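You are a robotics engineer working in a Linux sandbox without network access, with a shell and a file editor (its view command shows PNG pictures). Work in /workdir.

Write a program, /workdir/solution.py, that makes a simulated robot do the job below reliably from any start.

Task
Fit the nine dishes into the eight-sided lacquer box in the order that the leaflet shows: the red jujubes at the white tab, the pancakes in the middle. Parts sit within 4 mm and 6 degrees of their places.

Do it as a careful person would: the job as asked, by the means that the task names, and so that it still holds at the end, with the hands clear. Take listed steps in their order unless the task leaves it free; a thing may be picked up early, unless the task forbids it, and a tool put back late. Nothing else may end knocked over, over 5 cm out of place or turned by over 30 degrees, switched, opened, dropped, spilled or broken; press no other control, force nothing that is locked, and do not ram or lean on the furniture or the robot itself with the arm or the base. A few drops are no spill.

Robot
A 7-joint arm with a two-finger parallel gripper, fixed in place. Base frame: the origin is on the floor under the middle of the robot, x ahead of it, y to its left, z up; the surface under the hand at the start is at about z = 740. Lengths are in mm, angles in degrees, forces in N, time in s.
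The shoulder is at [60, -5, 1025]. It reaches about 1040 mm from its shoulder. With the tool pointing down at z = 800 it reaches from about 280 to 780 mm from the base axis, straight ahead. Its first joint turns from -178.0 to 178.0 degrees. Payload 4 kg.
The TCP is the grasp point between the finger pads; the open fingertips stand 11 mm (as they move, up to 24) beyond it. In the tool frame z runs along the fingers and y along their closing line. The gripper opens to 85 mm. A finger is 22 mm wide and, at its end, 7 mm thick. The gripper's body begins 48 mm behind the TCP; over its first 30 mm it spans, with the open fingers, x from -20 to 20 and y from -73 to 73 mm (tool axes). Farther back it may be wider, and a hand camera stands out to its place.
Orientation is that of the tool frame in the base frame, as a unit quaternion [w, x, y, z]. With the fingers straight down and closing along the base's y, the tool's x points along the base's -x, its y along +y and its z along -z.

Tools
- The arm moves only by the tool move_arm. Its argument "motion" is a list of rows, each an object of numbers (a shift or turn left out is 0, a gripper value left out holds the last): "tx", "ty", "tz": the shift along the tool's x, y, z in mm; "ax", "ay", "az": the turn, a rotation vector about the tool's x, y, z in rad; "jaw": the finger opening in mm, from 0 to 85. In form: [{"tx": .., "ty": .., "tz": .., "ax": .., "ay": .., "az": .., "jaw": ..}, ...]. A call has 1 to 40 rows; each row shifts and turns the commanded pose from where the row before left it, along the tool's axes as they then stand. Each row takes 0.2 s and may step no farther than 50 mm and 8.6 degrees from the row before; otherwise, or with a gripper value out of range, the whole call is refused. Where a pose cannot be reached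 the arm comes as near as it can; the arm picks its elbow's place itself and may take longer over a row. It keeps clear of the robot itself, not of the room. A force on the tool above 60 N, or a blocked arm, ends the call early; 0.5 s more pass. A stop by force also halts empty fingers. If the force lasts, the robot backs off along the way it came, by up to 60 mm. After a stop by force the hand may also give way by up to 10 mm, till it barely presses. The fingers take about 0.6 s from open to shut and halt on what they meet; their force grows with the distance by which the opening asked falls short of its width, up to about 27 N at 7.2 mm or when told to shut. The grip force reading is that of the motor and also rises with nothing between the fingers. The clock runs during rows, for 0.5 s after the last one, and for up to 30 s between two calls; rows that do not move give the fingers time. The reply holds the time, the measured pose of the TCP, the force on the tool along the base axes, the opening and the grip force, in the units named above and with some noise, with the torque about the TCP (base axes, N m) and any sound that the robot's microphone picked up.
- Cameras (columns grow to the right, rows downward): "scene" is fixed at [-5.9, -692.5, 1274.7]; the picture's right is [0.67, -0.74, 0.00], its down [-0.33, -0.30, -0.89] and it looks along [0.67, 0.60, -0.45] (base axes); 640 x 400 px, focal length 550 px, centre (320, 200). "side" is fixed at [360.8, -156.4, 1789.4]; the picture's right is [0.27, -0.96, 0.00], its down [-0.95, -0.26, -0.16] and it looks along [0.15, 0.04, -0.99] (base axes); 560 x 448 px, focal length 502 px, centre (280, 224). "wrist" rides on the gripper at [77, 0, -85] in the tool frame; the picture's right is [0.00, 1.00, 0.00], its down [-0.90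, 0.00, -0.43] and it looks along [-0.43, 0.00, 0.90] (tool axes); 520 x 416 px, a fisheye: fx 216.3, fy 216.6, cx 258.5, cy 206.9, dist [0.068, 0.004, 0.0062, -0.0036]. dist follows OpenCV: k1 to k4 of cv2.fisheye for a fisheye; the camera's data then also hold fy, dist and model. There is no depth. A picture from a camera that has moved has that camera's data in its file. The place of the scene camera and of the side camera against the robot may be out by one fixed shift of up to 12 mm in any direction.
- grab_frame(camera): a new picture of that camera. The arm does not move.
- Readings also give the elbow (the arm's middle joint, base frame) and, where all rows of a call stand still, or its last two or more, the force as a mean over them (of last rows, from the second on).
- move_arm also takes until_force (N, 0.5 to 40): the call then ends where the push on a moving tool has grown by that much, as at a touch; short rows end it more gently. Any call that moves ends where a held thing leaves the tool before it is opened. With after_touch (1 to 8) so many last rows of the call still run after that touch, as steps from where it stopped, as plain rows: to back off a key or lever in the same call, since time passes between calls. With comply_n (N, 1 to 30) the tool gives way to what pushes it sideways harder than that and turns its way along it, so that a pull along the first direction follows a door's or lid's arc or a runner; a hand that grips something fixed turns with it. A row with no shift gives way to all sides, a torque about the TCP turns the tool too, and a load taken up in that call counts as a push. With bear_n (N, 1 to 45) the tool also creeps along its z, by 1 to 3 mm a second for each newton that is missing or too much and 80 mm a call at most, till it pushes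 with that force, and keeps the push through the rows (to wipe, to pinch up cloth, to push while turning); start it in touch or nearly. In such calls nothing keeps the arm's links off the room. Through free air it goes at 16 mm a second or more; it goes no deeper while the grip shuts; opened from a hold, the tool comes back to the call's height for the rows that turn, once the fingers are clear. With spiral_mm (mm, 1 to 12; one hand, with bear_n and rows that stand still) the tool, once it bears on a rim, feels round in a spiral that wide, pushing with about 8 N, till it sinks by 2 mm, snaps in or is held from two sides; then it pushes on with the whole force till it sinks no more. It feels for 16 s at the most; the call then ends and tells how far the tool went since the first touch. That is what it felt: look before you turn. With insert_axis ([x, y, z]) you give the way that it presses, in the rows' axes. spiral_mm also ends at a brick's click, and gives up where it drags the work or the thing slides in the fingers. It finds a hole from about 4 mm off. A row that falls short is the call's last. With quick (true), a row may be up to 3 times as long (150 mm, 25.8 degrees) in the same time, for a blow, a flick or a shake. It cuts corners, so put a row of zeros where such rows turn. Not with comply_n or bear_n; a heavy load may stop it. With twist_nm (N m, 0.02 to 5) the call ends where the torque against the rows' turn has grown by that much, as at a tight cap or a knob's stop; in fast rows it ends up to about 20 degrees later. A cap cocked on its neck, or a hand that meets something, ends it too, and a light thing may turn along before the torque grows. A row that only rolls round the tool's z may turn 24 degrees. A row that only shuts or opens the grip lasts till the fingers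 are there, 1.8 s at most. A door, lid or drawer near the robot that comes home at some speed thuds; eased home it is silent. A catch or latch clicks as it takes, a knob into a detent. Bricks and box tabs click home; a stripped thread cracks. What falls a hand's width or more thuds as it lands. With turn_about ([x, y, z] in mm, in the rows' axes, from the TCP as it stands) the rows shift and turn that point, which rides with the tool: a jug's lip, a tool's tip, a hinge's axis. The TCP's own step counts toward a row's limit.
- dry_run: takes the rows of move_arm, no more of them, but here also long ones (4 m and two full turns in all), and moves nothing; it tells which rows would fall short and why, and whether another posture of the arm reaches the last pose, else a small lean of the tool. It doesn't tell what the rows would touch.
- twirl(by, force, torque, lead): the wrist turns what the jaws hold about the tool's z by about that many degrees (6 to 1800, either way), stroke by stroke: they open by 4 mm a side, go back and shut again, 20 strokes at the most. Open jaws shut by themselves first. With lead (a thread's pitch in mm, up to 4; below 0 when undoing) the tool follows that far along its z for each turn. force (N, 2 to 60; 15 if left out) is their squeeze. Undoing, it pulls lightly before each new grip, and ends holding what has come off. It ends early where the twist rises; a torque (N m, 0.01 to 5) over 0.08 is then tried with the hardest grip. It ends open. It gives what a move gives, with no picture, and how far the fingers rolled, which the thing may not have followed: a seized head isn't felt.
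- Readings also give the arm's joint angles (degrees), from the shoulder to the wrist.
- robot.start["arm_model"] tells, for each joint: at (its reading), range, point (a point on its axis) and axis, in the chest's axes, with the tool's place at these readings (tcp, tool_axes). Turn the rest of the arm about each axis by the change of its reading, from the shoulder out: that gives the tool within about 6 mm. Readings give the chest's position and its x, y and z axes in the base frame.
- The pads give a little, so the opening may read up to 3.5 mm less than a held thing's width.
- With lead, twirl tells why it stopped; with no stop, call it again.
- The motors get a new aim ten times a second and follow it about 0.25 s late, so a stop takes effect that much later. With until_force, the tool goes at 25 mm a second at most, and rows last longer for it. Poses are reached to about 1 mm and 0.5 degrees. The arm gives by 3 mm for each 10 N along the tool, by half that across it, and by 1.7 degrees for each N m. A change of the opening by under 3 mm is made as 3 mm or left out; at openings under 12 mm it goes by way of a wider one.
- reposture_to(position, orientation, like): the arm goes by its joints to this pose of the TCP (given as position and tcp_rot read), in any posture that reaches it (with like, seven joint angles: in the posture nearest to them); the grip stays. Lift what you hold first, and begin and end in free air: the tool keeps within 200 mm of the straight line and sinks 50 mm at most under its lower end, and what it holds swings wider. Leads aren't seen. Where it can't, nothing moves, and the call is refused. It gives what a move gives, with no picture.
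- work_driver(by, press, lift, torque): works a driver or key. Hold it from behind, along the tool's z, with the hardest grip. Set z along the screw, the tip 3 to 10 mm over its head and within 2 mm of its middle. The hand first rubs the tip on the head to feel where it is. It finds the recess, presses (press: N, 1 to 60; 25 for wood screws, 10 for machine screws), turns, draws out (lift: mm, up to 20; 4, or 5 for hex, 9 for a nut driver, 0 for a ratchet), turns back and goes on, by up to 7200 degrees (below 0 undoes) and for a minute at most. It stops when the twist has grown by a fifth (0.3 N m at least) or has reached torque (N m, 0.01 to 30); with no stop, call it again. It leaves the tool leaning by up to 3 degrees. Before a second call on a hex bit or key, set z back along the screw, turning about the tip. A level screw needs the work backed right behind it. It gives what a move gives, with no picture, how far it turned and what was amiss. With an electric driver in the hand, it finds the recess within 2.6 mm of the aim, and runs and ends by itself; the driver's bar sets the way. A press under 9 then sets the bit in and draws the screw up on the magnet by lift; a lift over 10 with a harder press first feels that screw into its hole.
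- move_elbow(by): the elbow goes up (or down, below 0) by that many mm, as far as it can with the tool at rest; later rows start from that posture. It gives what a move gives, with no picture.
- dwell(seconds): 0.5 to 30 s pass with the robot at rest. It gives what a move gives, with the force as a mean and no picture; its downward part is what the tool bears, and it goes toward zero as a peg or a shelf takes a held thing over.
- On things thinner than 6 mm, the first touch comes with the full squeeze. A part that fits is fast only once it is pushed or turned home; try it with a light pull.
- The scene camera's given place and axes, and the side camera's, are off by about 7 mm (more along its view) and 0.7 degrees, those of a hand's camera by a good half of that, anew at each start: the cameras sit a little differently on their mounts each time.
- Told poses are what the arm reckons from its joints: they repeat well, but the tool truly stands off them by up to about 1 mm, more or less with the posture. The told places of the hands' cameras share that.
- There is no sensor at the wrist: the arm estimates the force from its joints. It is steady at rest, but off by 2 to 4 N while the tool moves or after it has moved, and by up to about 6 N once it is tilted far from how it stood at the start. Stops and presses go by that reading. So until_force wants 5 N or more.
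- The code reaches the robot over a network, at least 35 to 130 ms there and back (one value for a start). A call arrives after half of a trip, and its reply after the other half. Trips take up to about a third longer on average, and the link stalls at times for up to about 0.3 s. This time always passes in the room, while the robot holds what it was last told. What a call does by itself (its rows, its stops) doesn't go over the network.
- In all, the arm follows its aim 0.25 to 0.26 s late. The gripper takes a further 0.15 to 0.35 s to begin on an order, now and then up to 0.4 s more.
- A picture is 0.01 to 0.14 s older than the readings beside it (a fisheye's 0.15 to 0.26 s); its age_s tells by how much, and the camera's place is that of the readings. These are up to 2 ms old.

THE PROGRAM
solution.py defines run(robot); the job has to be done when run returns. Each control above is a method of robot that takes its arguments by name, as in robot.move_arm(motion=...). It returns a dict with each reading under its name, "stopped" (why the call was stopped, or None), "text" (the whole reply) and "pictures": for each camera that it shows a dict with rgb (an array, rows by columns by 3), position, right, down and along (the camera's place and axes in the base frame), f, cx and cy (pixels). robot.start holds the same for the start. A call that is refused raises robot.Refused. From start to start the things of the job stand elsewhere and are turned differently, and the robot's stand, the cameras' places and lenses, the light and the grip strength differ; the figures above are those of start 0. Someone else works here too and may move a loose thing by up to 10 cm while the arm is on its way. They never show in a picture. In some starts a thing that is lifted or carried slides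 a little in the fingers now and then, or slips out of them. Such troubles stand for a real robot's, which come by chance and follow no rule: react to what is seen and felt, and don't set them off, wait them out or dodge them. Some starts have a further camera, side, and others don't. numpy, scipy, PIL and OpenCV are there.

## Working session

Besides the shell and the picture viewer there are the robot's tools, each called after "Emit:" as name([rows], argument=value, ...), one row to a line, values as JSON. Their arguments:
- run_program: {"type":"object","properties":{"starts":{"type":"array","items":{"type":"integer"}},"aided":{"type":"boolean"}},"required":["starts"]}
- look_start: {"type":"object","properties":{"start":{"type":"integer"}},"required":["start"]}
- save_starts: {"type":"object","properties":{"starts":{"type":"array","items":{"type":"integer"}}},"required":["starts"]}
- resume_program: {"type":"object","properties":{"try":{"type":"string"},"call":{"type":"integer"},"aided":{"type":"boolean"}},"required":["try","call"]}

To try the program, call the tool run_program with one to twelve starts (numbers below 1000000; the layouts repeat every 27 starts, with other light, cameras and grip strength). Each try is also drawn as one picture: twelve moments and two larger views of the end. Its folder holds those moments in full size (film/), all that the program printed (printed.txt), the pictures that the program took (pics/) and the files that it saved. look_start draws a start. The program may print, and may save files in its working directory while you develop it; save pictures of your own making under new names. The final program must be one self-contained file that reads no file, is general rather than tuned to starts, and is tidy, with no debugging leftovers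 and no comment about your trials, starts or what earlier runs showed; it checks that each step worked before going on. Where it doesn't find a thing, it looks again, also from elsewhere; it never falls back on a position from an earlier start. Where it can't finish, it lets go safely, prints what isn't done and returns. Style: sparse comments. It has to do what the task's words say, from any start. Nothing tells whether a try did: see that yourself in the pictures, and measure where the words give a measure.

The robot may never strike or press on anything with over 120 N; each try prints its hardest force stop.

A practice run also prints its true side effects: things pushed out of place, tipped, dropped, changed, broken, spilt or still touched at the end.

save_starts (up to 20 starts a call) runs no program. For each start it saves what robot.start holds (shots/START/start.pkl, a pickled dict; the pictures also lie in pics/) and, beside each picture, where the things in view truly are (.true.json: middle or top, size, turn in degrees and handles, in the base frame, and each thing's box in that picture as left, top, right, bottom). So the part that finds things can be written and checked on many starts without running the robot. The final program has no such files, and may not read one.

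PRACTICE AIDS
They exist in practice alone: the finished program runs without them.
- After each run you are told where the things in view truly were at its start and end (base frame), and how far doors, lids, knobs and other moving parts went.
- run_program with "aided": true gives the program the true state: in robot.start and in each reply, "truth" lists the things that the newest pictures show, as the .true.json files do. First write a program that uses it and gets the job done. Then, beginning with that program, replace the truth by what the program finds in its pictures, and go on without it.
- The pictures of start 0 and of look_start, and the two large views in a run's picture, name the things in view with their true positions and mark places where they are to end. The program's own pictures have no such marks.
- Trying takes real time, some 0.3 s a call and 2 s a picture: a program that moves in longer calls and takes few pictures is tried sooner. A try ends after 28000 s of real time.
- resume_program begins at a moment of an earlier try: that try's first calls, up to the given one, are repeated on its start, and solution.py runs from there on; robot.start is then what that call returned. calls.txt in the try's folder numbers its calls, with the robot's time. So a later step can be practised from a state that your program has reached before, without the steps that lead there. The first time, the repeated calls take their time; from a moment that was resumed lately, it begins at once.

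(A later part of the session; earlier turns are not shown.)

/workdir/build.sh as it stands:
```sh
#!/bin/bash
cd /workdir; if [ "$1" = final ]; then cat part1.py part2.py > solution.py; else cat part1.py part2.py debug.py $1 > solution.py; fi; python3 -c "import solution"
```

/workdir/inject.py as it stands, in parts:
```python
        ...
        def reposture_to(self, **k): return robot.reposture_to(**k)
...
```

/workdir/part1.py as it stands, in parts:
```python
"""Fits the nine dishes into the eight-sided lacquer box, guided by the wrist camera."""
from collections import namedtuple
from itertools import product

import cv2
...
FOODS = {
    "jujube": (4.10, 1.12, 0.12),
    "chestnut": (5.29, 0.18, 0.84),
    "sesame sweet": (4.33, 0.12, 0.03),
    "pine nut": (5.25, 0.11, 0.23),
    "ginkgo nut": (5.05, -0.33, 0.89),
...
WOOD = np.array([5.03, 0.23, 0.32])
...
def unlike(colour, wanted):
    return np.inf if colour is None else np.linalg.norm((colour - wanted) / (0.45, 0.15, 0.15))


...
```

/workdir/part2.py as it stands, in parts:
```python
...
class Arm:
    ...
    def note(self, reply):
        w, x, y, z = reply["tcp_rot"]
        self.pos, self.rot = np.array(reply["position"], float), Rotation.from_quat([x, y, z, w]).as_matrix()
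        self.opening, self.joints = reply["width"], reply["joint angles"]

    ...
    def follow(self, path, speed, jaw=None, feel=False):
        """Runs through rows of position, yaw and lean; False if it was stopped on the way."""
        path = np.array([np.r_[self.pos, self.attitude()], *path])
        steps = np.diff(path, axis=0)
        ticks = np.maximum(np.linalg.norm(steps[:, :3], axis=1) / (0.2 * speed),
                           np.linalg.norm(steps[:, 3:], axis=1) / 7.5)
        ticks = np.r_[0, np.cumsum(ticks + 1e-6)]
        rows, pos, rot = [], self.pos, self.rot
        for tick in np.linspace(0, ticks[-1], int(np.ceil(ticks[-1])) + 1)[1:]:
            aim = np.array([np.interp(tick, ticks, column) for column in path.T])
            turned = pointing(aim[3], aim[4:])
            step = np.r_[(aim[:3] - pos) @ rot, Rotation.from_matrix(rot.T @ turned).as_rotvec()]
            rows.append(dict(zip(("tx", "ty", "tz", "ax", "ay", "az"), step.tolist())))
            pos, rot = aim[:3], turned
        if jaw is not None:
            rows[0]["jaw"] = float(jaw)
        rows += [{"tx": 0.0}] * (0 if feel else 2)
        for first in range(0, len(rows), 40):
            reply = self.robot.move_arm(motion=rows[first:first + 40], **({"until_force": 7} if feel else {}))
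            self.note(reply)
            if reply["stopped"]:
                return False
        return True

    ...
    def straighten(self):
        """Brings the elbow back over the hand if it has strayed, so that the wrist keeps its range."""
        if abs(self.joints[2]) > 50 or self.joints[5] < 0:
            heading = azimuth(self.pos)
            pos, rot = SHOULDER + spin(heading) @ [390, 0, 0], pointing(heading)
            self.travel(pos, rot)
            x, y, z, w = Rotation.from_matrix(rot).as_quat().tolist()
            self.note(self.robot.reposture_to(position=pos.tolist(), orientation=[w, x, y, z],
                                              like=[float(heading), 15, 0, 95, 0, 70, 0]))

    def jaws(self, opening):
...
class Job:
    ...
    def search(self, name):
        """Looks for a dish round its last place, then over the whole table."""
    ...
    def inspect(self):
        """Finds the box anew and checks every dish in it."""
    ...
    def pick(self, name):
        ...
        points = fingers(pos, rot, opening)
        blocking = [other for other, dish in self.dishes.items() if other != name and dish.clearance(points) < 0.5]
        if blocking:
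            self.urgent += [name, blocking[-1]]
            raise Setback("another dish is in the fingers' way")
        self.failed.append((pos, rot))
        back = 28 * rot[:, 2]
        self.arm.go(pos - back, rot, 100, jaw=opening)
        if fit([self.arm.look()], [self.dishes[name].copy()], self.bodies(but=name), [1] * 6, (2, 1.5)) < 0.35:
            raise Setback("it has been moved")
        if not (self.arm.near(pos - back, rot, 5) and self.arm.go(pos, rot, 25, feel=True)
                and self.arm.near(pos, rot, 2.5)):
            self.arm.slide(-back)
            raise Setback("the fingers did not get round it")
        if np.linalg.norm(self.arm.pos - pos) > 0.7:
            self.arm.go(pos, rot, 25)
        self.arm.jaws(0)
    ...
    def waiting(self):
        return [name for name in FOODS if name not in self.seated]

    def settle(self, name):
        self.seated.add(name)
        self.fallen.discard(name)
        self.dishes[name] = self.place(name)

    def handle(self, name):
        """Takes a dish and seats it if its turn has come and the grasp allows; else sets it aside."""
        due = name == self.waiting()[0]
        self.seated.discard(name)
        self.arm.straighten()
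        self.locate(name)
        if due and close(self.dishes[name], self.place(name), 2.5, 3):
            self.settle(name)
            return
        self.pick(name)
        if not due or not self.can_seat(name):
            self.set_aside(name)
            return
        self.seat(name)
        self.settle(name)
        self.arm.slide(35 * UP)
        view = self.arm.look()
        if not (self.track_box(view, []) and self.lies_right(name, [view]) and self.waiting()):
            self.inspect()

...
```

```bash
cd /workdir && sed -n 633,672p runs/024_start115/printed.txt | grep -vE "^     (col|fit)|^   look" | cut -c1-220
```

```text
FALLEN sesame sweet 107 7 s 0.90 [ 422.5 -293.2  755.7] y-53 t1 true ([423.0, -294.0, 756.0], -53.0, 0)
  plan sesame sweet [ 422.7 -293.2  776.6] [-52.8   0.1   0.5] tw 14 open 74
   mv t485 [ 367.6 -335.7  866.6  -52.8    0.1    0.5] err[-0.2 -0.5  1.1  0.4 -0.1  0.1] F[0.3 0.2 0.2] w73.9 j[  7 100  -1]  
   mv t486 [ 423.3 -293.4  841.6  -52.8    0.1    0.5] err[ 0.4  0.2 -0.8 -0.1  0.   0. ] F[2.  0.7 0.3] w73.9 j[  7  99 -10]  
     seek 0.95 d [ 0.4 -0.1  0.9] -0.1 tilt 0.4
SIGHT sesame sweet True [ 422.6 -293.7  740.7] y-52.8 t0.0
  plan sesame sweet [ 422.6 -293.7  777.6] [-52.8   0.    0. ] tw 14 open 74
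   mv t488 [ 422.6 -293.7  805.6  -52.8    0.     0. ] err[ 0.4 -0.4  0.2 -0.  -0.1  0.2] F[1.6 0.8 1.1] w73.9 j[  6 101  -9]  
   mv t490 [ 422.6 -293.7  777.6  -52.8    0.     0. ] err[-1.1  0.6 -0.1 -0.  -0.2 -0.1] F[1.1 0.3 0.9] w73.9 j[  6 102  -8] feel 
   mv t491 [ 422.6 -293.7  777.6  -52.8    0.     0. ] err[ 0.4 -0.5  0.3 -0.  -0.3 -0.1] F[0.8 1.3 0.7] w73.9 j[  6 102  -8]  
   jaws 0 55.9 43.4
   mv t495 [ 423.  -294.2  814.9  -52.8   -0.3   -0.1] err[ 0.3 -0.4 -0.7  0.   0.2  0.3] F[-0.1  0.2 -0.2] w55.9 j[  6 100  -9]  
HOLD sesame sweet True [-1.4 -0.1 37.4] 0.7 at [ 422.4 -293.5  776.8] y-52.8 t0.7
CAN sesame sweet True
   mv t499 [ 478.2 -459.5  835.4  -46.1   -0.5   -0.4] err[-0.1  0.   0.1  0.1  0.4 -0.4] F[0.3 2.6 0.6] w55.9 j[ 5 63  5]  
HOLD sesame sweet True [-1.8 -0.2 44.4] 0.1 at [ 477.6 -458.2  791. ] y-46.0 t0.8
BOX True [ 520.6 -417.   740. ] y-135.8 t0.0
   mv t500 [ 476.1 -462.5  842.5  -45.8   -0.1   -0. ] err[-0.1  0.4  0.2 -0.2 -0.3 -0. ] F[ 0.6  1.1 -0.1] w55.9 j[ 5 62  5] feel 
   mv t502 [ 476.1 -462.5  817.5  -45.8   -0.1   -0. ] err[-0.1  0.  -0.2  0.3 -0.  -0. ] F[ 1.2  0.  -0.6] w55.9 j[ 5 63  5] feel 
   mv t503 [ 479.8 -458.9  817.5  -45.8   -0.1   -0. ] err[ 0.2  0.5  0.3 -0.2 -0.  -0. ] F[0.9 0.9 0.7] w55.9 j[ 5 63  4] feel 
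INJECT [-38.9 -42.8 807.7] 0.0
   mv t507 [ 479.8 -458.9  801.5  -45.8   -0.1   -0. ] err[ 1.9 -0.9  6.2  0.2 -0.1 -0.1] F[1.5 1.3 9.8] w0.0 j[ 5 63  5] feel injected: the held thing left the tool
sesame sweet: it slipped out
   mv t508 [ 481.7 -459.8  840.   -45.6   -0.2   -0.2] err[-1.7  0.4 -5.9  0.1  0.   0.1] F[1.4 0.8 0.1] w0.0 j[ 5 62  5]  stopped in row 3: the held thing left the tool; the commanded pose is 
   mv t510 [ 427.6 -477.   900.   -52.4    0.    -0. ] err[-0.2  0.5  0.3 -0.1 -0.3 -0. ] F[1.6 0.4 0.7] w84.7 j[ 7 64  3]  
```

```bash
cd /workdir && python3 - <<'EOF'
p1=open('part1.py').read(); p2=open('part2.py').read()
def rep(s,a,b):
    assert s.count(a)==1,(s.count(a),a); return s.replace(a,b)
p1=rep(p1,'from collections import namedtuple\n','from collections import namedtuple\nfrom contextlib import suppress\n')
p2=rep(p2,'''            self.note(self.robot.reposture_to(position=pos.tolist(), orientation=[w, x, y, z],
                                              like=[float(heading), 15, 0, 95, 0, 70, 0]))
''','''            with suppress(self.robot.Refused):
                self.note(self.robot.reposture_to(position=pos.tolist(), orientation=[w, x, y, z],
                                                  like=[float(heading), 15, 0, 95, 0, 70, 0]))
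''')
p2=rep(p2,'axis=1) / 7.5)','axis=1) / 7)')
p2=rep(p2,'''        due = name == self.waiting()[0]
''','''        due, fell = name == self.waiting()[0], name in self.fallen
''')
p2=rep(p2,'''            self.settle(name)
            return
        self.pick(name)
''','''            self.settle(name)
            if fell:
                self.inspect()
            return
        self.pick(name)
''')
p2=rep(p2,'(2, 1.5)) < 0.35:','(2, 1.5)) < 0.3:')
open('part1.py','w').write(p1); open('part2.py','w').write(p2)
EOF
./build.sh; rm -rf runs/00[1-9]_*/v_*.pkl 2>/dev/null
```

```text
(no output)
```

Emit:
run_program(starts=[120,121,122,123,124,125,126,1007,2011,3023,4057,5099], aided=true)

```text
start 120: the program ran to its end; ended at 325 s after 228 calls; force stops 0; side effects: none; picture: runs/025_start120/film.png
truly, at the start (base frame, mm): eight-sided lacquer box middle [603.0, 95.0, 753.0], turned -94.0 degrees; jujube dish middle [646.0, -94.0, 760.0], turned -164.0 degrees; chestnut dish middle [668.0, 297.0, 760.0], turned -125.0 degrees; sesame sweet dish middle [532.0, 297.0, 760.0], turned -10.0 degrees; pine nut dish middle [487.0, -111.0, 760.0], turned 76.0 degrees; ginkgo nut dish middle [688.0, 396.0, 760.0], turned -167.0 degrees; persimmon dish middle [505.0, -280.0, 760.0], turned -94.0 degrees; walnut dish middle [668.0, -280.0, 760.0], turned -169.0 degrees; rice puff dish middle [532.0, 413.0, 760.0], turned 80.0 degrees; pancake dish middle [575.0, -187.0, 767.0], turned -74.0 degrees; cream feast tray middle [600.0, 355.0, 746.0], turned -90.0 degrees; platter leaflet middle [862.0, 101.0, 873.0], turned -90.0 degrees; grey feast tray middle [575.0, -187.0, 746.0], turned -84.0 degrees
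truly, at the end (base frame, mm): eight-sided lacquer box middle [603.0, 95.0, 753.0], turned -94.0 degrees; jujube dish middle [552.0, 97.0, 768.0], turned -93.0 degrees; chestnut dish middle [567.0, 55.0, 768.0], turned -49.0 degrees; sesame sweet dish middle [608.0, 35.0, 768.0], turned -3.0 degrees; pine nut dish middle [651.0, 50.0, 768.0], turned 42.0 degrees; ginkgo nut dish middle [670.0, 91.0, 768.0], turned 87.0 degrees; persimmon dish middle [656.0, 133.0, 768.0], turned 132.0 degrees; walnut dish middle [616.0, 153.0, 768.0], turned 177.0 degrees; rice puff dish middle [571.0, 138.0, 768.0], turned -139.0 degrees; pancake dish middle [612.0, 94.0, 775.0], turned -48.0 degrees; platter leaflet middle [862.0, 101.0, 873.0], turned -90.0 degrees; grey feast tray middle [575.0, -187.0, 746.0], turned -84.0 degrees; cream feast tray middle [600.0, 355.0, 746.0], turned -90.0 degrees
0.6  0.3 -0.2] -0.0 tilt 0.0
     col [4.55, 0.39, 0.4]
LIES walnut True
INSPECT 9
   mv t323 [547.6 147.8 920.   16.6   0.3   0. ] err[ 0.   0.1  0.   0.  -0.   0.1] F[-1.7  0.1 -0.1] w85.2 j[ 5 85  3]  
All nine dishes are in the box.
   mv t324 [557.5  85.7 916.    9.8   0.   -0. ] err[ 0.  -0.2 -0.1  0.2 -0.3 -0.1] F[-0.8 -0.3  0.4] w85.2 j[ 8 86  4]  
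   look 67
   mv t325 [557.5  85.5 916.9  10.   -0.3  -0.1] err[-0.2  0.2  0.3  0.   0.   0. ] F[-0.4 -0.1  0.2] w85.2 j[ 8 86  4]  
RESULT OK [1.6 1.  0. ] [1.6 0.9 1.3 1.3 0.7 0.5 1.  1.6 1.1]
END 325.4 67
                                                                                                                                                                                                                                                                                                                                                                                                                                                                                                                                                                                                                                                                                                                                                                                                                                                                                                                                                                                                                                                                                                                                                                                                                                                                                                                                                                                                                                                                                                                                                                                                                                                                                                                                                                                                                                                                                                                                                                                                           .

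start 121: the program ran to its end; ended at 392 s after 263 calls; force stops 0; side effects: none; picture: runs/025_start121/film.png
truly, at the start (base frame, mm): eight-sided lacquer box middle [523.0, -438.0, 753.0], turned -137.0 degrees; jujube dish middle [417.0, -625.0, 760.0], turned 136.0 degrees; chestnut dish middle [682.0, -333.0, 760.0], turned -170.0 degrees; sesame sweet dish middle [586.0, -237.0, 760.0], turned -55.0 degrees; pine nut dish middle [323.0, -496.0, 760.0], turned 16.0 degrees; ginkgo nut dish middle [773.0, -278.0, 760.0], turned -79.0 degrees; persimmon dish middle [186.0, -597.0, 760.0], turned -154.0 degrees; walnut dish middle [270.0, -738.0, 760.0], turned 171.0 degrees; rice puff dish middle [668.0, -155.0, 760.0], turned 35.0 degrees; pancake dish middle [302.0, -611.0, 767.0], turned -134.0 degrees; grey feast tray middle [302.0, -611.0, 746.0], turned -144.0 degrees
truly, at the end (base frame, mm): eight-sided lacquer box middle [523.0, -438.0, 753.0], turned -137.0 degrees; jujube dish middle [487.0, -400.0, 768.0], turned -137.0 degrees; chestnut dish middle [469.0, -442.0, 768.0], turned -91.0 degrees; sesame sweet dish middle [485.0, -484.0, 768.0], turned -47.0 degrees; pine nut dish middle [525.0, -503.0, 768.0], turned -2.0 degrees; ginkgo nut dish middle [568.0, -487.0, 768.0], turned 44.0 degrees; persimmon dish middle [587.0, -446.0, 768.0], turned 89.0 degrees; walnut dish middle [572.0, -403.0, 768.0], turned 133.0 degrees; rice puff dish middle [530.0, -384.0, 768.0], turned 178.0 degrees; pancake dish middle [528.0, -445.0, 775.0], turned -92.0 degrees; platter leaflet middle [693.0, -608.0, 873.0], turned -135.0 degrees; cream feast tray middle [675.0, -244.0, 746.0], turned -135.0 degrees; grey feast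 tray middle [302.0, -611.0, 746.0], turned -144.0 degrees
2 -0.1] 0.3 tilt 0.0
     col [5.22, 0.1, 0.25]
LIES pine nut True
INSPECT 9
   mv t389 [ 532.  -359.4  920.   -37.2   -0.    -0.1] err[ 0.1 -0.4  1.   0.   0.   0. ] F[-0.5 -0.4  0.7] w85.3 j[ 6 64  3]  
All nine dishes are in the box.
   mv t391 [ 487.9 -405.3  916.   -43.4    0.    -0. ] err[-0.1  0.1 -0.9 -0.2  0.1 -0. ] F[0.2 0.5 1.4] w85.3 j[ 7 65  4]  
   look 75
   mv t392 [ 487.8 -405.2  916.1  -43.7    0.1   -0. ] err[0.4 0.  0.  0.  0.  0. ] F[0.4 0.9 1.2] w85.3 j[ 7 65  4]  
RESULT OK [1.4 1.  0. ] [1.4 0.5 0.3 1.4 0.7 0.4 0.7 1.  1.2]
END 392.0 75
                                                                                                                                                                                                                                                                                                                                                                                                                                                                                                                                                                                                                                                                                                                                                                                                                                                                                                                                                                                                                                                                                                                                                                                                                                                                                                                                                                                                                                                                                                                                                                                                                                                                                                                                                                                                                                              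                                                                                                                                                             .

start 122: the program ran to its end; ended at 386 s after 268 calls; force stops 0; side effects: none; picture: runs/025_start122/film.png
truly, at the start (base frame, mm): eight-sided lacquer box middle [406.0, -470.0, 753.0], turned -132.0 degrees; jujube dish middle [331.0, -665.0, 760.0], turned 148.0 degrees; chestnut dish middle [612.0, -404.0, 760.0], turned -170.0 degrees; sesame sweet dish middle [516.0, -307.0, 760.0], turned -55.0 degrees; pine nut dish middle [213.0, -558.0, 760.0], turned 28.0 degrees; ginkgo nut dish middle [718.0, -349.0, 760.0], turned -156.0 degrees; persimmon dish middle [99.0, -684.0, 760.0], turned -142.0 degrees; walnut dish middle [280.0, -753.0, 760.0], turned 43.0 degrees; rice puff dish middle [598.0, -225.0, 760.0], turned 35.0 degrees; pancake dish middle [215.0, -674.0, 767.0], turned -122.0 degrees; grey feast tray middle [215.0, -674.0, 746.0], turned -132.0 degrees
truly, at the end (base frame, mm): eight-sided lacquer box middle [407.0, -471.0, 753.0], turned -133.0 degrees; jujube dish middle [370.0, -435.0, 768.0], turned -133.0 degrees; chestnut dish middle [354.0, -479.0, 768.0], turned -88.0 degrees; sesame sweet dish middle [372.0, -518.0, 768.0], turned -43.0 degrees; pine nut dish middle [414.0, -535.0, 768.0], turned 2.0 degrees; ginkgo nut dish middle [457.0, -516.0, 768.0], turned 47.0 degrees; persimmon dish middle [472.0, -474.0, 768.0], turned 92.0 degrees; walnut dish middle [454.0, -434.0, 768.0], turned 137.0 degrees; rice puff dish middle [412.0, -417.0, 768.0], turned -178.0 degrees; pancake dish middle [413.0, -476.0, 775.0], turned -88.0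 degrees; cream feast tray middle [605.0, -315.0, 746.0], turned -135.0 degrees; grey feast tray middle [215.0, -674.0, 746.0], turned -132.0 degrees; platter leaflet middle [657.0, -639.0, 873.0], turned -136.0 degrees
tilt 0.0
     col [5.42, 0.03, 0.07]
LIES pancake True
INSPECT 9
   mv t383 [ 433.2 -394.1  920.   -46.7   -0.2    0.2] err[ 0.2 -0.1  0.1  0.   0.   0. ] F[ 1.7  0.6 -0.6] w85.2 j[-1 77  0]  
All nine dishes are in the box.
   mv t384 [ 381.9 -431.8  916.   -53.3    0.    -0. ] err[ 0.4 -0.2 -0.4  0.4  0.2 -0.2] F[ 4.  -1.1  0. ] w85.2 j[ 1 78  1]  
   look 77
   mv t386 [ 382.3 -432.   916.6  -52.9    0.2   -0.2] err[-0.1 -0.1  0.1  0.   0.   0. ] F[ 3.6 -2.2 -0.7] w85.2 j[ 1 78  1]  
RESULT OK [1.7 0.  0. ] [1.3 0.5 1.7 1.  1.2 0.4 1.1 1.3 0.5]
END 385.5 77
                                                                                                                                                                                                                                                                                                                                                                                                                                                                                                                                                                                                                                                                                                                                                                                                                                                                                                                                                                                                                                                                                                                                                                                                                                                                                                                                                                                                                                                                                                                                                                                                                                                                             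                                                                                                                                                                                                                                                                                                                              .

start 123: the program ran to its end; ended at 393 s after 262 calls; force stops 0; side effects: none; picture: runs/025_start123/film.png
truly, at the start (base frame, mm): eight-sided lacquer box middle [539.0, -383.0, 753.0], turned -133.0 degrees; jujube dish middle [450.0, -569.0, 760.0], turned 142.0 degrees; chestnut dish middle [718.0, -298.0, 760.0], turned -170.0 degrees; sesame sweet dish middle [622.0, -201.0, 760.0], turned -55.0 degrees; pine nut dish middle [342.0, -450.0, 760.0], turned 22.0 degrees; ginkgo nut dish middle [821.0, -240.0, 760.0], turned 166.0 degrees; persimmon dish middle [216.0, -564.0, 760.0], turned -148.0 degrees; walnut dish middle [313.0, -690.0, 760.0], turned 50.0 degrees; rice puff dish middle [704.0, -119.0, 760.0], turned 35.0 degrees; pancake dish middle [333.0, -567.0, 767.0], turned -128.0 degrees; cream feast tray middle [711.0, -208.0, 746.0], turned -135.0 degrees
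truly, at the end (base frame, mm): eight-sided lacquer box middle [538.0, -383.0, 753.0], turned -134.0 degrees; jujube dish middle [501.0, -347.0, 768.0], turned -134.0 degrees; chestnut dish middle [484.0, -389.0, 768.0], turned -89.0 degrees; sesame sweet dish middle [503.0, -431.0, 768.0], turned -44.0 degrees; pine nut dish middle [545.0, -447.0, 768.0], turned 1.0 degrees; ginkgo nut dish middle [587.0, -430.0, 768.0], turned 46.0 degrees; persimmon dish middle [603.0, -388.0, 768.0], turned 91.0 degrees; walnut dish middle [585.0, -346.0, 768.0], turned 136.0 degrees; rice puff dish middle [541.0, -329.0, 768.0], turned -179.0 degrees; pancake dish middle [544.0, -388.0, 775.0], turned -89.0 degrees; cream feast tray middle [711.0, -208.0, 746.0], turned -135.0 degrees; platter leaflet middle [704.0, -587.0, 873.0], turned -138.0 degrees; grey feast tray middle [333.0, -567.0, 746.0], turned -138.0 degrees
 tilt 0.0
     col [3.96, 1.09, 0.09]
LIES jujube True
INSPECT 9
   mv t390 [ 540.8 -304.6  920.   -32.6   -0.1    0. ] err[ 0.   0.1  0.4 -0.   0.   0. ] F[ 0.  -0.7  2.2] w85.2 j[ 3 70  1]  
All nine dishes are in the box.
   mv t392 [ 500.7 -353.8  916.   -38.8    0.    -0. ] err[ 0.  -0.1  0.1  0.1  0.2 -0.2] F[ 0.7 -1.8  2.3] w85.2 j[ 5 72  3]  
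   look 80
   mv t393 [ 500.7 -353.9  917.1  -38.6    0.2   -0.2] err[ 0.   0.  -1.1  0.  -0.1  0.1] F[ 0.7 -1.9  2.2] w85.2 j[ 5 72  3]  
RESULT OK [1.8 0.  0. ] [0.7 1.  0.2 0.6 0.9 0.5 0.3 1.8 0.6]
END 393.1 80
                                                                                                                                                                                                                                                                                                                                                                                                                                                                                                                                                                                                                                                                                                                                                                                                                                                                                                                                                                                                                                                                                                                                                                                                                                                                                                                                                                                                                                                                                                                                                                                                                                                                                                                                                                                                                                                                                                                                                                                                           .

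start 124: the program ran to its end; ended at 355 s after 250 calls; force stops 0; side effects: none; picture: runs/025_start124/film.png
truly, at the start (base frame, mm): eight-sided lacquer box middle [631.0, 39.0, 753.0], turned -96.0 degrees; jujube dish middle [683.0, -151.0, 760.0], turned -167.0 degrees; chestnut dish middle [668.0, 247.0, 760.0], turned -125.0 degrees; sesame sweet dish middle [532.0, 247.0, 760.0], turned -10.0 degrees; pine nut dish middle [523.0, -158.0, 760.0], turned 73.0 degrees; ginkgo nut dish middle [699.0, 374.0, 760.0], turned -7.0 degrees; persimmon dish middle [531.0, -328.0, 760.0], turned -97.0 degrees; walnut dish middle [708.0, -297.0, 760.0], turned -146.0 degrees; rice puff dish middle [532.0, 363.0, 760.0], turned 80.0 degrees; pancake dish middle [607.0, -239.0, 767.0], turned -77.0 degrees; grey feast tray middle [607.0, -239.0, 746.0], turned -87.0 degrees
truly, at the end (base frame, mm): eight-sided lacquer box middle [631.0, 39.0, 753.0], turned -96.0 degrees; jujube dish middle [580.0, 46.0, 768.0], turned -95.0 degrees; chestnut dish middle [593.0, 1.0, 768.0], turned -51.0 degrees; sesame sweet dish middle [633.0, -21.0, 768.0], turned -6.0 degrees; pine nut dish middle [675.0, -8.0, 768.0], turned 40.0 degrees; ginkgo nut dish middle [698.0, 31.0, 768.0], turned 84.0 degrees; persimmon dish middle [686.0, 75.0, 768.0], turned 129.0 degrees; walnut dish middle [646.0, 97.0, 768.0], turned 174.0 degrees; rice puff dish middle [603.0, 85.0, 768.0], turned -141.0 degrees; pancake dish middle [639.0, 39.0, 775.0], turned -51.0 degrees; platter leaflet middle [869.0, 48.0, 873.0], turned -89.0 degrees; cream feast tray middle [600.0, 305.0, 746.0], turned -90.0 degrees; grey feast tray middle [607.0, -239.0, 746.0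], turned -87.0 degrees
6  0.8  0. ] 0.0 tilt 0.0
     col [4.9, 0.62, 0.77]
LIES persimmon True
INSPECT 9
   mv t352 [580.5  98.5 920.   10.4  -0.1   0.2] err[ 0.5  0.   0.7 -0.   0.1  0. ] F[-1.9  1.4  0.2] w85.1 j[-2 79 -1]  
All nine dishes are in the box.
   mv t354 [583.8  35.1 916.    3.8   0.   -0. ] err[-0.2  0.1 -0.6  0.4  0.1 -0.1] F[-2.4 -0.5 -0.5] w85.1 j[ 0 82  0]  
   look 75
   mv t355 [583.6  35.2 916.4   4.2   0.1  -0.1] err[ 0.1 -0.2  0.3  0.   0.   0. ] F[-2.4 -0.9 -0.6] w85.1 j[ 0 81  0]  
RESULT OK [1.7 1.  0. ] [1.7 0.1 0.5 1.1 1.1 1.2 0.9 1.5 0.8]
END 354.9 75
                                                                                                                                                                                                                                                                                                                                                                                                                                                                                                                                                                                                                                                                                                                                                                                                                                                                                                                                                                                                                                                                                                                                                                                                                                                                                                                                                                                                                                                                                                                                                                                                                                                                                                                                                                                                                                                                                 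                                                                                                                          .

start 125: the program ran to its end; ended at 373 s after 255 calls; force stops 0; side effects: none; picture: runs/025_start125/film.png
truly, at the start (base frame, mm): eight-sided lacquer box middle [569.0, 56.0, 753.0], turned -98.0 degrees; jujube dish middle [650.0, -138.0, 760.0], turned -159.0 degrees; chestnut dish middle [668.0, 247.0, 760.0], turned -125.0 degrees; sesame sweet dish middle [532.0, 247.0, 760.0], turned -10.0 degrees; pine nut dish middle [493.0, -167.0, 760.0], turned 81.0 degrees; ginkgo nut dish middle [700.0, 371.0, 760.0], turned -145.0 degrees; persimmon dish middle [524.0, -334.0, 760.0], turned -89.0 degrees; walnut dish middle [686.0, -235.0, 760.0], turned 18.0 degrees; rice puff dish middle [532.0, 363.0, 760.0], turned 80.0 degrees; pancake dish middle [587.0, -236.0, 767.0], turned -69.0 degrees; cream feast tray middle [600.0, 305.0, 746.0], turned -90.0 degrees
truly, at the end (base frame, mm): eight-sided lacquer box middle [569.0, 56.0, 753.0], turned -98.0 degrees; jujube dish middle [519.0, 64.0, 768.0], turned -98.0 degrees; chestnut dish middle [529.0, 20.0, 768.0], turned -53.0 degrees; sesame sweet dish middle [569.0, -4.0, 768.0], turned -8.0 degrees; pine nut dish middle [613.0, 8.0, 768.0], turned 37.0 degrees; ginkgo nut dish middle [636.0, 46.0, 768.0], turned 82.0 degrees; persimmon dish middle [625.0, 90.0, 768.0], turned 127.0 degrees; walnut dish middle [586.0, 114.0, 768.0], turned 172.0 degrees; rice puff dish middle [543.0, 103.0, 768.0], turned -143.0 degrees; pancake dish middle [578.0, 56.0, 775.0], turned -54.0 degrees; cream feast tray middle [600.0, 305.0, 746.0], turned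 -90.0 degrees; grey feast tray middle [587.0, -236.0, 746.0], turned -79.0 degrees; platter leaflet middle [865.0, 56.0, 873.0], turned -90.0 degrees
] -0.2 tilt 0.0
     col [4.77, 0.42, -0.2]
LIES rice puff True
INSPECT 9
   mv t370 [516.8 111.4 920.   13.6   0.1   0.4] err[ 0.   0.1 -0.2 -0.   0.   0. ] F[-0.9 -0.1 -1.7] w85.3 j[-17  92  -8]  
All nine dishes are in the box.
   mv t371 [523.5  49.1 916.    6.1   0.   -0. ] err[ 0.2 -0.7  0.3  0.3  0.3 -0.1] F[ 1.3  0.7 -0.5] w85.3 j[-15  94  -7]  
   look 75
   mv t373 [523.7  48.4 917.3   6.3   0.3  -0.1] err[-0.1  0.3  0.4 -0.   0.   0. ] F[ 1.6  0.9 -1. ] w85.3 j[-15  94  -7]  
RESULT OK [1.9 1.  0. ] [1.  1.  0.5 0.6 0.9 1.  1.1 1.9 1.5]
END 372.7 75
                                                                                                                                                                                                                                                                                                                                                                                                                                                                                                                                                                                                                                                                                                                                                                                                                                                                                                                                                                                                                                                                                                                                                                                                                                                                                                                                                                                                                                                                                                                                                                                                                                                                                                                                                  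                                                                                                                                                                                                                                                         .

start 126: the program ran to its end; ended at 343 s after 232 calls; force stops 0; side effects: none; picture: runs/025_start126/film.png
truly, at the start (base frame, mm): eight-sided lacquer box middle [594.0, 95.0, 753.0], turned -92.0 degrees; jujube dish middle [662.0, -82.0, 760.0], turned -167.0 degrees; chestnut dish middle [668.0, 297.0, 760.0], turned -125.0 degrees; sesame sweet dish middle [532.0, 297.0, 760.0], turned -10.0 degrees; pine nut dish middle [502.0, -91.0, 760.0], turned 73.0 degrees; ginkgo nut dish middle [668.0, 413.0, 760.0], turned -70.0 degrees; persimmon dish middle [512.0, -261.0, 760.0], turned -97.0 degrees; walnut dish middle [691.0, -268.0, 760.0], turned -77.0 degrees; rice puff dish middle [532.0, 413.0, 760.0], turned 80.0 degrees; pancake dish middle [587.0, -172.0, 767.0], turned -77.0 degrees; grey feast tray middle [587.0, -172.0, 746.0], turned -87.0 degrees
truly, at the end (base frame, mm): eight-sided lacquer box middle [595.0, 96.0, 753.0], turned -92.0 degrees; jujube dish middle [544.0, 98.0, 768.0], turned -92.0 degrees; chestnut dish middle [559.0, 56.0, 768.0], turned -48.0 degrees; sesame sweet dish middle [601.0, 37.0, 768.0], turned -3.0 degrees; pine nut dish middle [643.0, 52.0, 768.0], turned 42.0 degrees; ginkgo nut dish middle [662.0, 92.0, 768.0], turned 87.0 degrees; persimmon dish middle [647.0, 135.0, 768.0], turned 133.0 degrees; walnut dish middle [607.0, 154.0, 768.0], turned 177.0 degrees; rice puff dish middle [564.0, 139.0, 768.0], turned -138.0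 degrees; pancake dish middle [603.0, 95.0, 775.0], turned -48.0 degrees; grey feast tray middle [587.0, -172.0, 746.0], turned -87.0 degrees; cream feast tray middle [600.0, 355.0, 746.0], turned -90.0 degrees; platter leaflet middle [865.0, 139.0, 873.0], turned -92.0 degrees
eek 0.86 d [0.2 0.3 0.2] 0.3 tilt 0.0
     col [5.32, 0.13, 0.27]
LIES pine nut True
INSPECT 9
   mv t340 [539.3 147.6 920.   17.2   0.1  -0.2] err[0.2 0.  0.3 0.  0.  0. ] F[ 1.4  2.1 -1. ] w85.1 j[-7 86 -3]  
All nine dishes are in the box.
   mv t341 [549.3  85.6 916.    9.9   0.   -0. ] err[-0.  -0.1 -0.2  0.2 -0.1  0.1] F[-0.5 -1.   0.3] w85.1 j[-4 87 -2]  
   look 67
   mv t342 [549.3  85.5 916.8  10.1  -0.1   0.1] err[0.  0.1 0.1 0.  0.  0. ] F[-0.6 -1.   0.5] w85.1 j[-4 87 -2]  
RESULT OK [2.1 1.  0. ] [0.2 1.  0.3 0.6 1.7 1.3 2.1 1.2 0.7]
END 342.5 67
                                                                                                                                                                                                                                                                                                                                                                                                                                                                                                                                                                                                                                                                                                                                                                                                                                                                                                                                                                                                                                                                                                                                                                                                                                                                                                                                                                                                                                                                                                                                                                                                                  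                                                                                                                                                                                                                                                                                                                                                                                         .

start 1007: the program ran to its end; ended at 354 s after 247 calls; force stops 0; side effects: none; picture: runs/025_start1007/film.png
truly, at the start (base frame, mm): eight-sided lacquer box middle [630.0, 26.0, 753.0], turned -92.0 degrees; jujube dish middle [661.0, -161.0, 760.0], turned -168.0 degrees; chestnut dish middle [675.0, 242.0, 760.0], turned -128.0 degrees; sesame sweet dish middle [539.0, 249.0, 760.0], turned -13.0 degrees; pine nut dish middle [501.0, -165.0, 760.0], turned 72.0 degrees; ginkgo nut dish middle [681.0, 357.0, 760.0], turned -73.0 degrees; persimmon dish middle [506.0, -335.0, 760.0], turned -98.0 degrees; walnut dish middle [666.0, -331.0, 760.0], turned -73.0 degrees; rice puff dish middle [546.0, 365.0, 760.0], turned 77.0 degrees; pancake dish middle [584.0, -248.0, 767.0], turned -78.0 degrees; cream feast tray middle [610.0, 303.0, 746.0], turned -93.0 degrees
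truly, at the end (base frame, mm): eight-sided lacquer box middle [631.0, 27.0, 753.0], turned -92.0 degrees; jujube dish middle [580.0, 29.0, 768.0], turned -92.0 degrees; chestnut dish middle [597.0, -14.0, 768.0], turned -48.0 degrees; sesame sweet dish middle [638.0, -33.0, 768.0], turned -3.0 degrees; pine nut dish middle [680.0, -17.0, 768.0], turned 43.0 degrees; ginkgo nut dish middle [699.0, 24.0, 768.0], turned 88.0 degrees; persimmon dish middle [683.0, 66.0, 768.0], turned 133.0 degrees; walnut dish middle [643.0, 85.0, 768.0], turned 178.0 degrees; rice puff dish middle [600.0, 70.0, 768.0], turned -136.0 degrees; pancake dish middle [640.0, 27.0, 775.0], turned -47.0 degrees; platter leaflet middle [873.0, 119.0, 873.0], turned -89.0 degrees; grey feast tray middle [584.0, -248.0, 746.0], turned -88.0 degrees; cream feast tray middle [610.0, 303.0, 746.0], turned -93.0 degrees
0.3  0.3] 0.1 tilt 0.0
     col [5.09, -0.33, 0.94]
LIES ginkgo nut True
INSPECT 9
   mv t351 [584.2  86.1 920.    9.1   0.1   0.1] err[ 0.2 -0.1 -0.1  0.   0.   0. ] F[-0.3  0.4  0.5] w85.1 j[ 1 79  0]  
All nine dishes are in the box.
   mv t352 [586.1  22.5 916.    2.4   0.   -0. ] err[-0.2  0.1  0.1 -0.  -0.1 -0.2] F[-0.3  0.5  0.6] w85.1 j[ 3 81  1]  
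   look 76
   mv t354 [585.9  22.6 917.1   2.4  -0.1  -0.2] err[ 0.3  0.   0.  -0.   0.   0. ] F[-1.4  1.   1.5] w85.1 j[ 3 81  1]  
RESULT OK [2.1 1.  0. ] [0.2 1.3 1.3 1.  1.2 1.3 2.1 1.2 1. ]
END 353.7 76
                                                                                                                                                                                                                                                                                                                                                                                                                                                                                                                                                                                                                                                                                                                                                                                                                                                                                                                                                                                                                                                                                                                                                                                                                                                                                                                                                                                                                                                                                                                                                                                                                                                                                                                                                                                                                                                                                                                                                                                                           .

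start 2011: the program ran to its end; ended at 379 s after 261 calls; force stops 0; side effects: none; picture: runs/025_start2011/film.png
truly, at the start (base frame, mm): eight-sided lacquer box middle [523.0, -438.0, 753.0], turned -137.0 degrees; jujube dish middle [418.0, -625.0, 760.0], turned 136.0 degrees; chestnut dish middle [682.0, -333.0, 760.0], turned -170.0 degrees; sesame sweet dish middle [586.0, -237.0, 760.0], turned -55.0 degrees; pine nut dish middle [323.0, -496.0, 760.0], turned 16.0 degrees; ginkgo nut dish middle [773.0, -278.0, 760.0], turned -79.0 degrees; persimmon dish middle [186.0, -597.0, 760.0], turned -154.0 degrees; walnut dish middle [270.0, -738.0, 760.0], turned 171.0 degrees; rice puff dish middle [668.0, -155.0, 760.0], turned 35.0 degrees; pancake dish middle [302.0, -611.0, 767.0], turned -134.0 degrees; grey feast tray middle [302.0, -611.0, 746.0], turned -144.0 degrees
truly, at the end (base frame, mm): eight-sided lacquer box middle [522.0, -438.0, 753.0], turned -137.0 degrees; jujube dish middle [487.0, -400.0, 768.0], turned -137.0 degrees; chestnut dish middle [468.0, -442.0, 768.0], turned -92.0 degrees; sesame sweet dish middle [484.0, -484.0, 768.0], turned -47.0 degrees; pine nut dish middle [526.0, -502.0, 768.0], turned -2.0 degrees; ginkgo nut dish middle [569.0, -486.0, 768.0], turned 43.0 degrees; persimmon dish middle [587.0, -446.0, 768.0], turned 88.0 degrees; walnut dish middle [571.0, -403.0, 768.0], turned 133.0 degrees; rice puff dish middle [530.0, -384.0, 768.0], turned 178.0 degrees; pancake dish middle [527.0, -443.0, 775.0], turned -92.0 degrees; platter leaflet middle [693.0, -608.0, 873.0], turned -135.0 degrees; cream feast tray middle [675.0, -244.0, 746.0], turned -135.0 degrees; grey feast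 tray middle [302.0, -611.0, 746.0], turned -144.0 degrees
 0.2 tilt 0.0
     col [4.98, -0.34, 0.97]
LIES ginkgo nut True
INSPECT 9
   mv t377 [ 531.4 -360.   920.   -37.4    0.1   -0. ] err[ 0.1 -0.9  0.4 -0.   0.   0. ] F[ 1.5  0.4 -0.8] w85.1 j[ 1 63  1]  
All nine dishes are in the box.
   mv t378 [ 487.1 -405.7  916.   -43.5    0.    -0. ] err[ 0.3  0.3 -0.1  0.1  0.   0.1] F[2.  0.1 0.6] w85.1 j[ 3 65  2]  
   look 75
   mv t379 [ 487.4 -405.4  916.9  -43.4    0.     0.1] err[0.4 0.  0.1 0.  0.  0. ] F[ 1.4 -0.3 -1.5] w85.1 j[ 3 65  2]  
RESULT OK [1.6 0.  0. ] [0.7 0.5 0.3 1.  1.6 0.6 0.7 1.  1. ]
END 379.4 75
                                                                                                                                                                                                                                                                                                                                                                                                                                                                                                                                                                                                                                                                                                                                                                                                                                                                                                                                                                                                                                                                                                                                                                                                                                                                                                                                                                                                                                                                                                                                                                                                                                                                                                                                                                                                                                              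                                                                                                                                                             .

start 3023: the program ran to its end; ended at 406 s after 269 calls; force stops 0; side effects: none; picture: runs/025_start3023/film.png
truly, at the start (base frame, mm): eight-sided lacquer box middle [611.0, -10.0, 753.0], turned -94.0 degrees; jujube dish middle [666.0, -200.0, 760.0], turned -163.0 degrees; chestnut dish middle [670.0, 194.0, 760.0], turned -126.0 degrees; sesame sweet dish middle [534.0, 197.0, 760.0], turned -11.0 degrees; pine nut dish middle [507.0, -219.0, 760.0], turned 77.0 degrees; ginkgo nut dish middle [673.0, 310.0, 760.0], turned -71.0 degrees; persimmon dish middle [528.0, -388.0, 760.0], turned -93.0 degrees; walnut dish middle [694.0, -385.0, 760.0], turned -91.0 degrees; rice puff dish middle [537.0, 313.0, 760.0], turned 79.0 degrees; pancake dish middle [597.0, -294.0, 767.0], turned -73.0 degrees; cream feast tray middle [603.0, 253.0, 746.0], turned -91.0 degrees; platter leaflet middle [870.0, 10.0, 873.0], turned -90.0 degrees
truly, at the end (base frame, mm): eight-sided lacquer box middle [611.0, -10.0, 753.0], turned -94.0 degrees; jujube dish middle [559.0, -7.0, 768.0], turned -93.0 degrees; chestnut dish middle [575.0, -50.0, 768.0], turned -49.0 degrees; sesame sweet dish middle [615.0, -69.0, 768.0], turned -4.0 degrees; pine nut dish middle [658.0, -55.0, 768.0], turned 41.0 degrees; ginkgo nut dish middle [678.0, -14.0, 768.0], turned 87.0 degrees; persimmon dish middle [664.0, 29.0, 768.0], turned 131.0 degrees; walnut dish middle [623.0, 49.0, 768.0], turned 177.0 degrees; rice puff dish middle [580.0, 34.0, 768.0], turned -139.0 degrees; pancake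 dish middle [620.0, -10.0, 775.0], turned -49.0 degrees; platter leaflet middle [870.0, 10.0, 873.0], turned -90.0 degrees; cream feast tray middle [603.0, 253.0, 746.0], turned -91.0 degrees; grey feast tray middle [597.0, -294.0, 746.0], turned -83.0 degrees
.  -0.1] 0.2 tilt 0.0
     col [4.27, 0.04, -0.0]
LIES sesame sweet True
INSPECT 9
   mv t403 [566.6  54.4 920.    5.6  -0.1   0.1] err[-0.3 -0.3  0.   0.3 -0.   0.1] F[ 3.2 -1.2 -1.3] w85.0 j[-3 84 -2]  
All nine dishes are in the box.
   mv t405 [564.4  -9.6 916.   -1.1   0.   -0. ] err[ 0.3 -0.4 -1.  -0.1  0.   0.2] F[ 3.7 -0.7  0.8] w85.0 j[-1 86  0]  
   look 84
   mv t406 [564.7 -10.  916.   -1.1   0.    0.2] err[ 0.  -0.1  0.1  0.  -0.  -0.1] F[ 3.8 -1.   0.2] w85.0 j[-1 86  0]  
RESULT OK [1.3 1.  0. ] [1.3 0.9 0.4 0.3 0.7 1.  0.7 0.3 1.2]
END 406.2 84
                                                                                                                                                                                                                                                                                                                                                                                                                                                                                                                                                                                                                                                                                                                                                                                                                                                                                                                                                                                                                                                                                                                                                                                                                                                                                                                                                                                                                                                                                                                                                                                                                                   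                                                                                                                                                                                                                                                                                                                                                                        .

start 4057: the program ran to its end; ended at 374 s after 257 calls; force stops 0; side effects: none; picture: runs/025_start4057/film.png
truly, at the start (base frame, mm): eight-sided lacquer box middle [517.0, -413.0, 753.0], turned -135.0 degrees; jujube dish middle [421.0, -596.0, 760.0], turned 150.0 degrees; chestnut dish middle [682.0, -333.0, 760.0], turned -170.0 degrees; sesame sweet dish middle [586.0, -237.0, 760.0], turned -55.0 degrees; pine nut dish middle [298.0, -494.0, 760.0], turned 30.0 degrees; ginkgo nut dish middle [757.0, -240.0, 760.0], turned -115.0 degrees; persimmon dish middle [189.0, -625.0, 760.0], turned -140.0 degrees; walnut dish middle [273.0, -707.0, 760.0], turned -118.0 degrees; rice puff dish middle [668.0, -155.0, 760.0], turned 35.0 degrees; pancake dish middle [305.0, -610.0, 767.0], turned -120.0 degrees; grey feast tray middle [305.0, -610.0, 746.0], turned -130.0 degrees
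truly, at the end (base frame, mm): eight-sided lacquer box middle [518.0, -414.0, 753.0], turned -135.0 degrees; jujube dish middle [482.0, -377.0, 768.0], turned -135.0 degrees; chestnut dish middle [464.0, -419.0, 768.0], turned -90.0 degrees; sesame sweet dish middle [481.0, -461.0, 768.0], turned -45.0 degrees; pine nut dish middle [524.0, -479.0, 768.0], turned -1.0 degrees; ginkgo nut dish middle [565.0, -461.0, 768.0], turned 44.0 degrees; persimmon dish middle [583.0, -420.0, 768.0], turned 90.0 degrees; walnut dish middle [566.0, -378.0, 768.0], turned 135.0 degrees; rice puff dish middle [525.0, -360.0, 768.0], turned 180.0 degrees; pancake dish middle [523.0, -419.0, 775.0], turned -90.0 degrees; cream feast tray middle [675.0, -244.0, 746.0], turned -135.0 degrees; platter leaflet middle [718.0, -584.0, 873.0], turned -136.0 degrees; grey feast tray middle [305.0, -610.0, 746.0], turned -130.0 degrees
lt 0.0
     col [4.36, 0.09, 0.02]
LIES sesame sweet True
INSPECT 9
   mv t371 [ 526.9 -335.9  920.   -36.     0.1    0.1] err[ 0.1 -0.6  0.6  0.   0.   0. ] F[0.2 0.1 0.7] w85.1 j[ 7 68  4]  
All nine dishes are in the box.
   mv t372 [ 483.3 -383.   916.   -42.1    0.    -0. ] err[-0.7  0.7  0.   0.2  0.1  0.2] F[-0.1 -0.4  0.3] w85.1 j[ 9 70  4]  
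   look 78
   mv t374 [ 482.6 -382.3  917.   -41.9    0.1    0.2] err[ 0.4 -1.  -0.1 -0.   0.   0. ] F[-0.5 -0.2  0.8] w85.1 j[ 9 70  5]  
RESULT OK [1.5 1.  0. ] [0.9 0.9 1.  0.5 0.5 0.5 0.6 1.5 0.9]
END 373.5 78
                                                                                                                                                                                                                                                                                                                                                                                                                                                                                                                                                                                                                                                                                                                                                                                                                                                                                                                                                                                                                                                                                                                                                                                                                                                                                                                                                                                                                                                                                                                                                                                                                                                                                                                                                                                                                                                                                                                                                                                                           .

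start 5099: the program ran to its end; ended at 354 s after 245 calls; force stops 0; side effects: none; picture: runs/025_start5099/film.png
truly, at the start (base frame, mm): eight-sided lacquer box middle [421.0, -495.0, 753.0], turned -136.0 degrees; jujube dish middle [325.0, -668.0, 760.0], turned 155.0 degrees; chestnut dish middle [612.0, -404.0, 760.0], turned -170.0 degrees; sesame sweet dish middle [516.0, -307.0, 760.0], turned -55.0 degrees; pine nut dish middle [194.0, -577.0, 760.0], turned 35.0 degrees; ginkgo nut dish middle [694.0, -322.0, 760.0], turned -115.0 degrees; persimmon dish middle [97.0, -716.0, 760.0], turned -135.0 degrees; walnut dish middle [240.0, -794.0, 760.0], turned -133.0 degrees; rice puff dish middle [598.0, -225.0, 760.0], turned 35.0 degrees; pancake dish middle [211.0, -692.0, 767.0], turned -115.0 degrees; cream feast tray middle [605.0, -315.0, 746.0], turned -135.0 degrees
truly, at the end (base frame, mm): eight-sided lacquer box middle [422.0, -495.0, 753.0], turned -137.0 degrees; jujube dish middle [386.0, -458.0, 768.0], turned -136.0 degrees; chestnut dish middle [368.0, -499.0, 768.0], turned -92.0 degrees; sesame sweet dish middle [384.0, -541.0, 768.0], turned -47.0 degrees; pine nut dish middle [425.0, -560.0, 768.0], turned -2.0 degrees; ginkgo nut dish middle [468.0, -544.0, 768.0], turned 43.0 degrees; persimmon dish middle [487.0, -503.0, 768.0], turned 88.0 degrees; walnut dish middle [470.0, -460.0, 768.0], turned 133.0 degrees; rice puff dish middle [427.0, -442.0, 768.0], turned 179.0 degrees; pancake dish middle [428.0, -501.0, 775.0], turned -92.0 degrees; cream feast tray middle [605.0, -315.0, 746.0], turned -135.0 degrees; platter leaflet middle [622.0, -678.0, 873.0], turned -135.0 degrees; grey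 feast tray middle [211.0, -692.0, 746.0], turned -125.0 degrees
.0
     col [5.11, 0.27, 1.0]
LIES chestnut True
INSPECT 9
   mv t351 [ 446.4 -419.1  920.   -47.6   -0.2    0.1] err[-0.1 -0.2 -0.1 -0.  -0.  -0.1] F[ 0.6  0.3 -0.6] w85.3 j[-29  69 -15]  
All nine dishes are in the box.
   mv t353 [ 395.  -455.7  916.   -53.7    0.    -0. ] err[-0.5  0.2 -0.3 -0.1  0.   0.3] F[0.  1.1 0. ] w85.3 j[-27  71 -14]  
   look 71
   mv t354 [ 394.5 -455.5  916.7  -53.7    0.     0.3] err[ 0.2 -0.1  0.1 -0.  -0.1 -0.1] F[-0.1  0.3 -0.7] w85.3 j[-27  70 -14]  
RESULT OK [2.5 1.  0. ] [1.3 0.5 0.3 0.4 0.3 0.6 0.9 2.5 0.6]
END 353.8 71
                                                                                                                                                                                                                                                                                                                                                                                                                                                                                                                                                                                                                                                                                                                                                                                                                                                                                                                                                                                                                                                                                                                                                                                                                                                                                                                                                                                                                                                                                                                                                                                                                                                                                                                                                                                                                                        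                                                                                                                                                                   .
```

```bash
cd /workdir && for d in runs/025_*; do echo "$d drops $(grep -c 'slipped out' $d/printed.txt) spots $(grep -c ^SPOT $d/printed.txt) cal $(grep '^  cal' $d/printed.txt | tr -d '\n') idents $(grep -c ^IDENT $d/printed.txt)"; grep -E "^(TOPPLED|SIGHT .* False|LIES .* False|HOLD .* False|BOX False|[a-z ]+:|Stopped|CRASH)|sound|blocked|above 60" $d/printed.txt | grep -v "slipped out" | cut -c1-140; done
```

```text
runs/025_start1007 drops 0 spots 0 cal   cal 0.91  cal 0.85 idents 2
chestnut: it has been moved
SIGHT chestnut False [676.6 240.3 744.8] y-128.4 t0.0
runs/025_start120 drops 0 spots 0 cal   cal 0.99  cal 0.87 idents 1
runs/025_start121 drops 0 spots 2 cal   cal 0.97  cal 0.87 idents 1
runs/025_start122 drops 0 spots 2 cal   cal 0.97  cal 0.88 idents 1
runs/025_start123 drops 0 spots 1 cal   cal 0.98  cal 0.87 idents 2
ginkgo nut: it has been moved
SIGHT ginkgo nut False [ 819.8 -239.2  744.6] y166.1 t0.0
runs/025_start124 drops 0 spots 0 cal   cal 0.97  cal 0.86 idents 2
SIGHT jujube False [ 682.1 -150.4  744. ] y-167.2 t0.1
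runs/025_start125 drops 1 spots 0 cal   cal 0.97  cal 0.88 idents 1
runs/025_start126 drops 0 spots 0 cal   cal 0.95  cal 0.86 idents 1
runs/025_start2011 drops 0 spots 2 cal   cal 0.95  cal 0.83 idents 1
runs/025_start3023 drops 1 spots 0 cal   cal 0.96  cal 0.82 idents 2
sesame sweet: it has been moved
SIGHT sesame sweet False [533.9 195.8 744.5] y-11.3 t0.0
runs/025_start4057 drops 0 spots 0 cal   cal 0.94  cal 0.86 idents 2
persimmon: it has been moved
SIGHT persimmon False [ 189.1 -625.4  744.2] y-139.8 t0.0
runs/025_start5099 drops 0 spots 1 cal   cal 0.99  cal 0.88 idents 1
```

```bash
cd /workdir && cat > cm.py <<'EOF'
import glob,re,numpy as np,ast
from itertools import combinations
import importlib.util
exec(open('part1.py').read())
rows=[]
for f in sorted(glob.glob('runs/01[5-9]*/printed.txt')+glob.glob('runs/02[1-9]*/printed.txt')+glob.glob('runs/03*/printed.txt')):
    t=open(f).read()
    m=re.search(r'wood (\[.*?\])',t)
    if not m: continue
    wood=np.array(ast.literal_eval(m.group(1))); C={}
    for n,c in re.findall(r'^      ([a-z ]+?) \[.*? t[\d.]+ (\[.*?\])',t[:m.start()],re.M): C.setdefault(n,np.array(ast.literal_eval(c)))
    if len(C)<9: print(f,'only',len(C)); continue
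    ref={n:np.array(FOODS[n])+0.8*(wood-WOOD)*(0,1,1) for n in FOODS}
    U={(a,b):unlike(C[a],ref[b]) for a in FOODS for b in FOODS}
    sw=min((U[a,b]+U[b,a]-U[a,a]-U[b,b],a,b) for a,b in combinations(list(FOODS)[:8],2))
    single=min((U[a,b]-U[b,b],a,b) for a in list(FOODS)[:8] for b in list(FOODS)[:8] if a!=b)
    w=max((U[a,a],a) for a in FOODS)
    cal=re.findall(r'  cal ([\d.]+)',t)[0]
    rows.append((sw,w,single,f[5:18],wood,cal))
print(len(rows))
for r in sorted(rows,key=lambda r:r[0])[:3]: print('swap',np.round(r[0][0],2),r[0][1:],r[3])
for r in sorted(rows,key=lambda r:-r[1][0])[:4]: print('worst',np.round(r[1][0],2),r[1][1],r[3],r[4])
for r in sorted(rows,key=lambda r:r[2])[:3]: print('single',np.round(r[2][0],2),r[2][1:],r[3])
W=np.array([r[4] for r in rows]); print(W.min(0),W.max(0),'cal',sorted(r[5] for r in rows)[:5])
EOF
python3 cm.py
```

```text
62
swap 1.9 ('chestnut', 'persimmon') 025_start120/
swap 2.4 ('persimmon', 'walnut') 022_start102/
swap 2.49 ('persimmon', 'walnut') 025_start5099
worst 2.26 persimmon 025_start122/ [4.87 0.21 0.32]
worst 1.96 chestnut 016_start8/pr [4.9  0.24 0.37]
worst 1.82 persimmon 022_start101/ [4.96 0.22 0.29]
worst 1.76 persimmon 023_start101/ [4.96 0.22 0.29]
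single 0.23 ('persimmon', 'chestnut') 025_start120/
single 0.41 ('walnut', 'persimmon') 025_start122/
single 0.64 ('persimmon', 'chestnut') 025_start126/
[4.82 0.17 0.26] [5.24 0.31 0.41] cal ['0.61', '0.91', '0.91', '0.93', '0.94']
```

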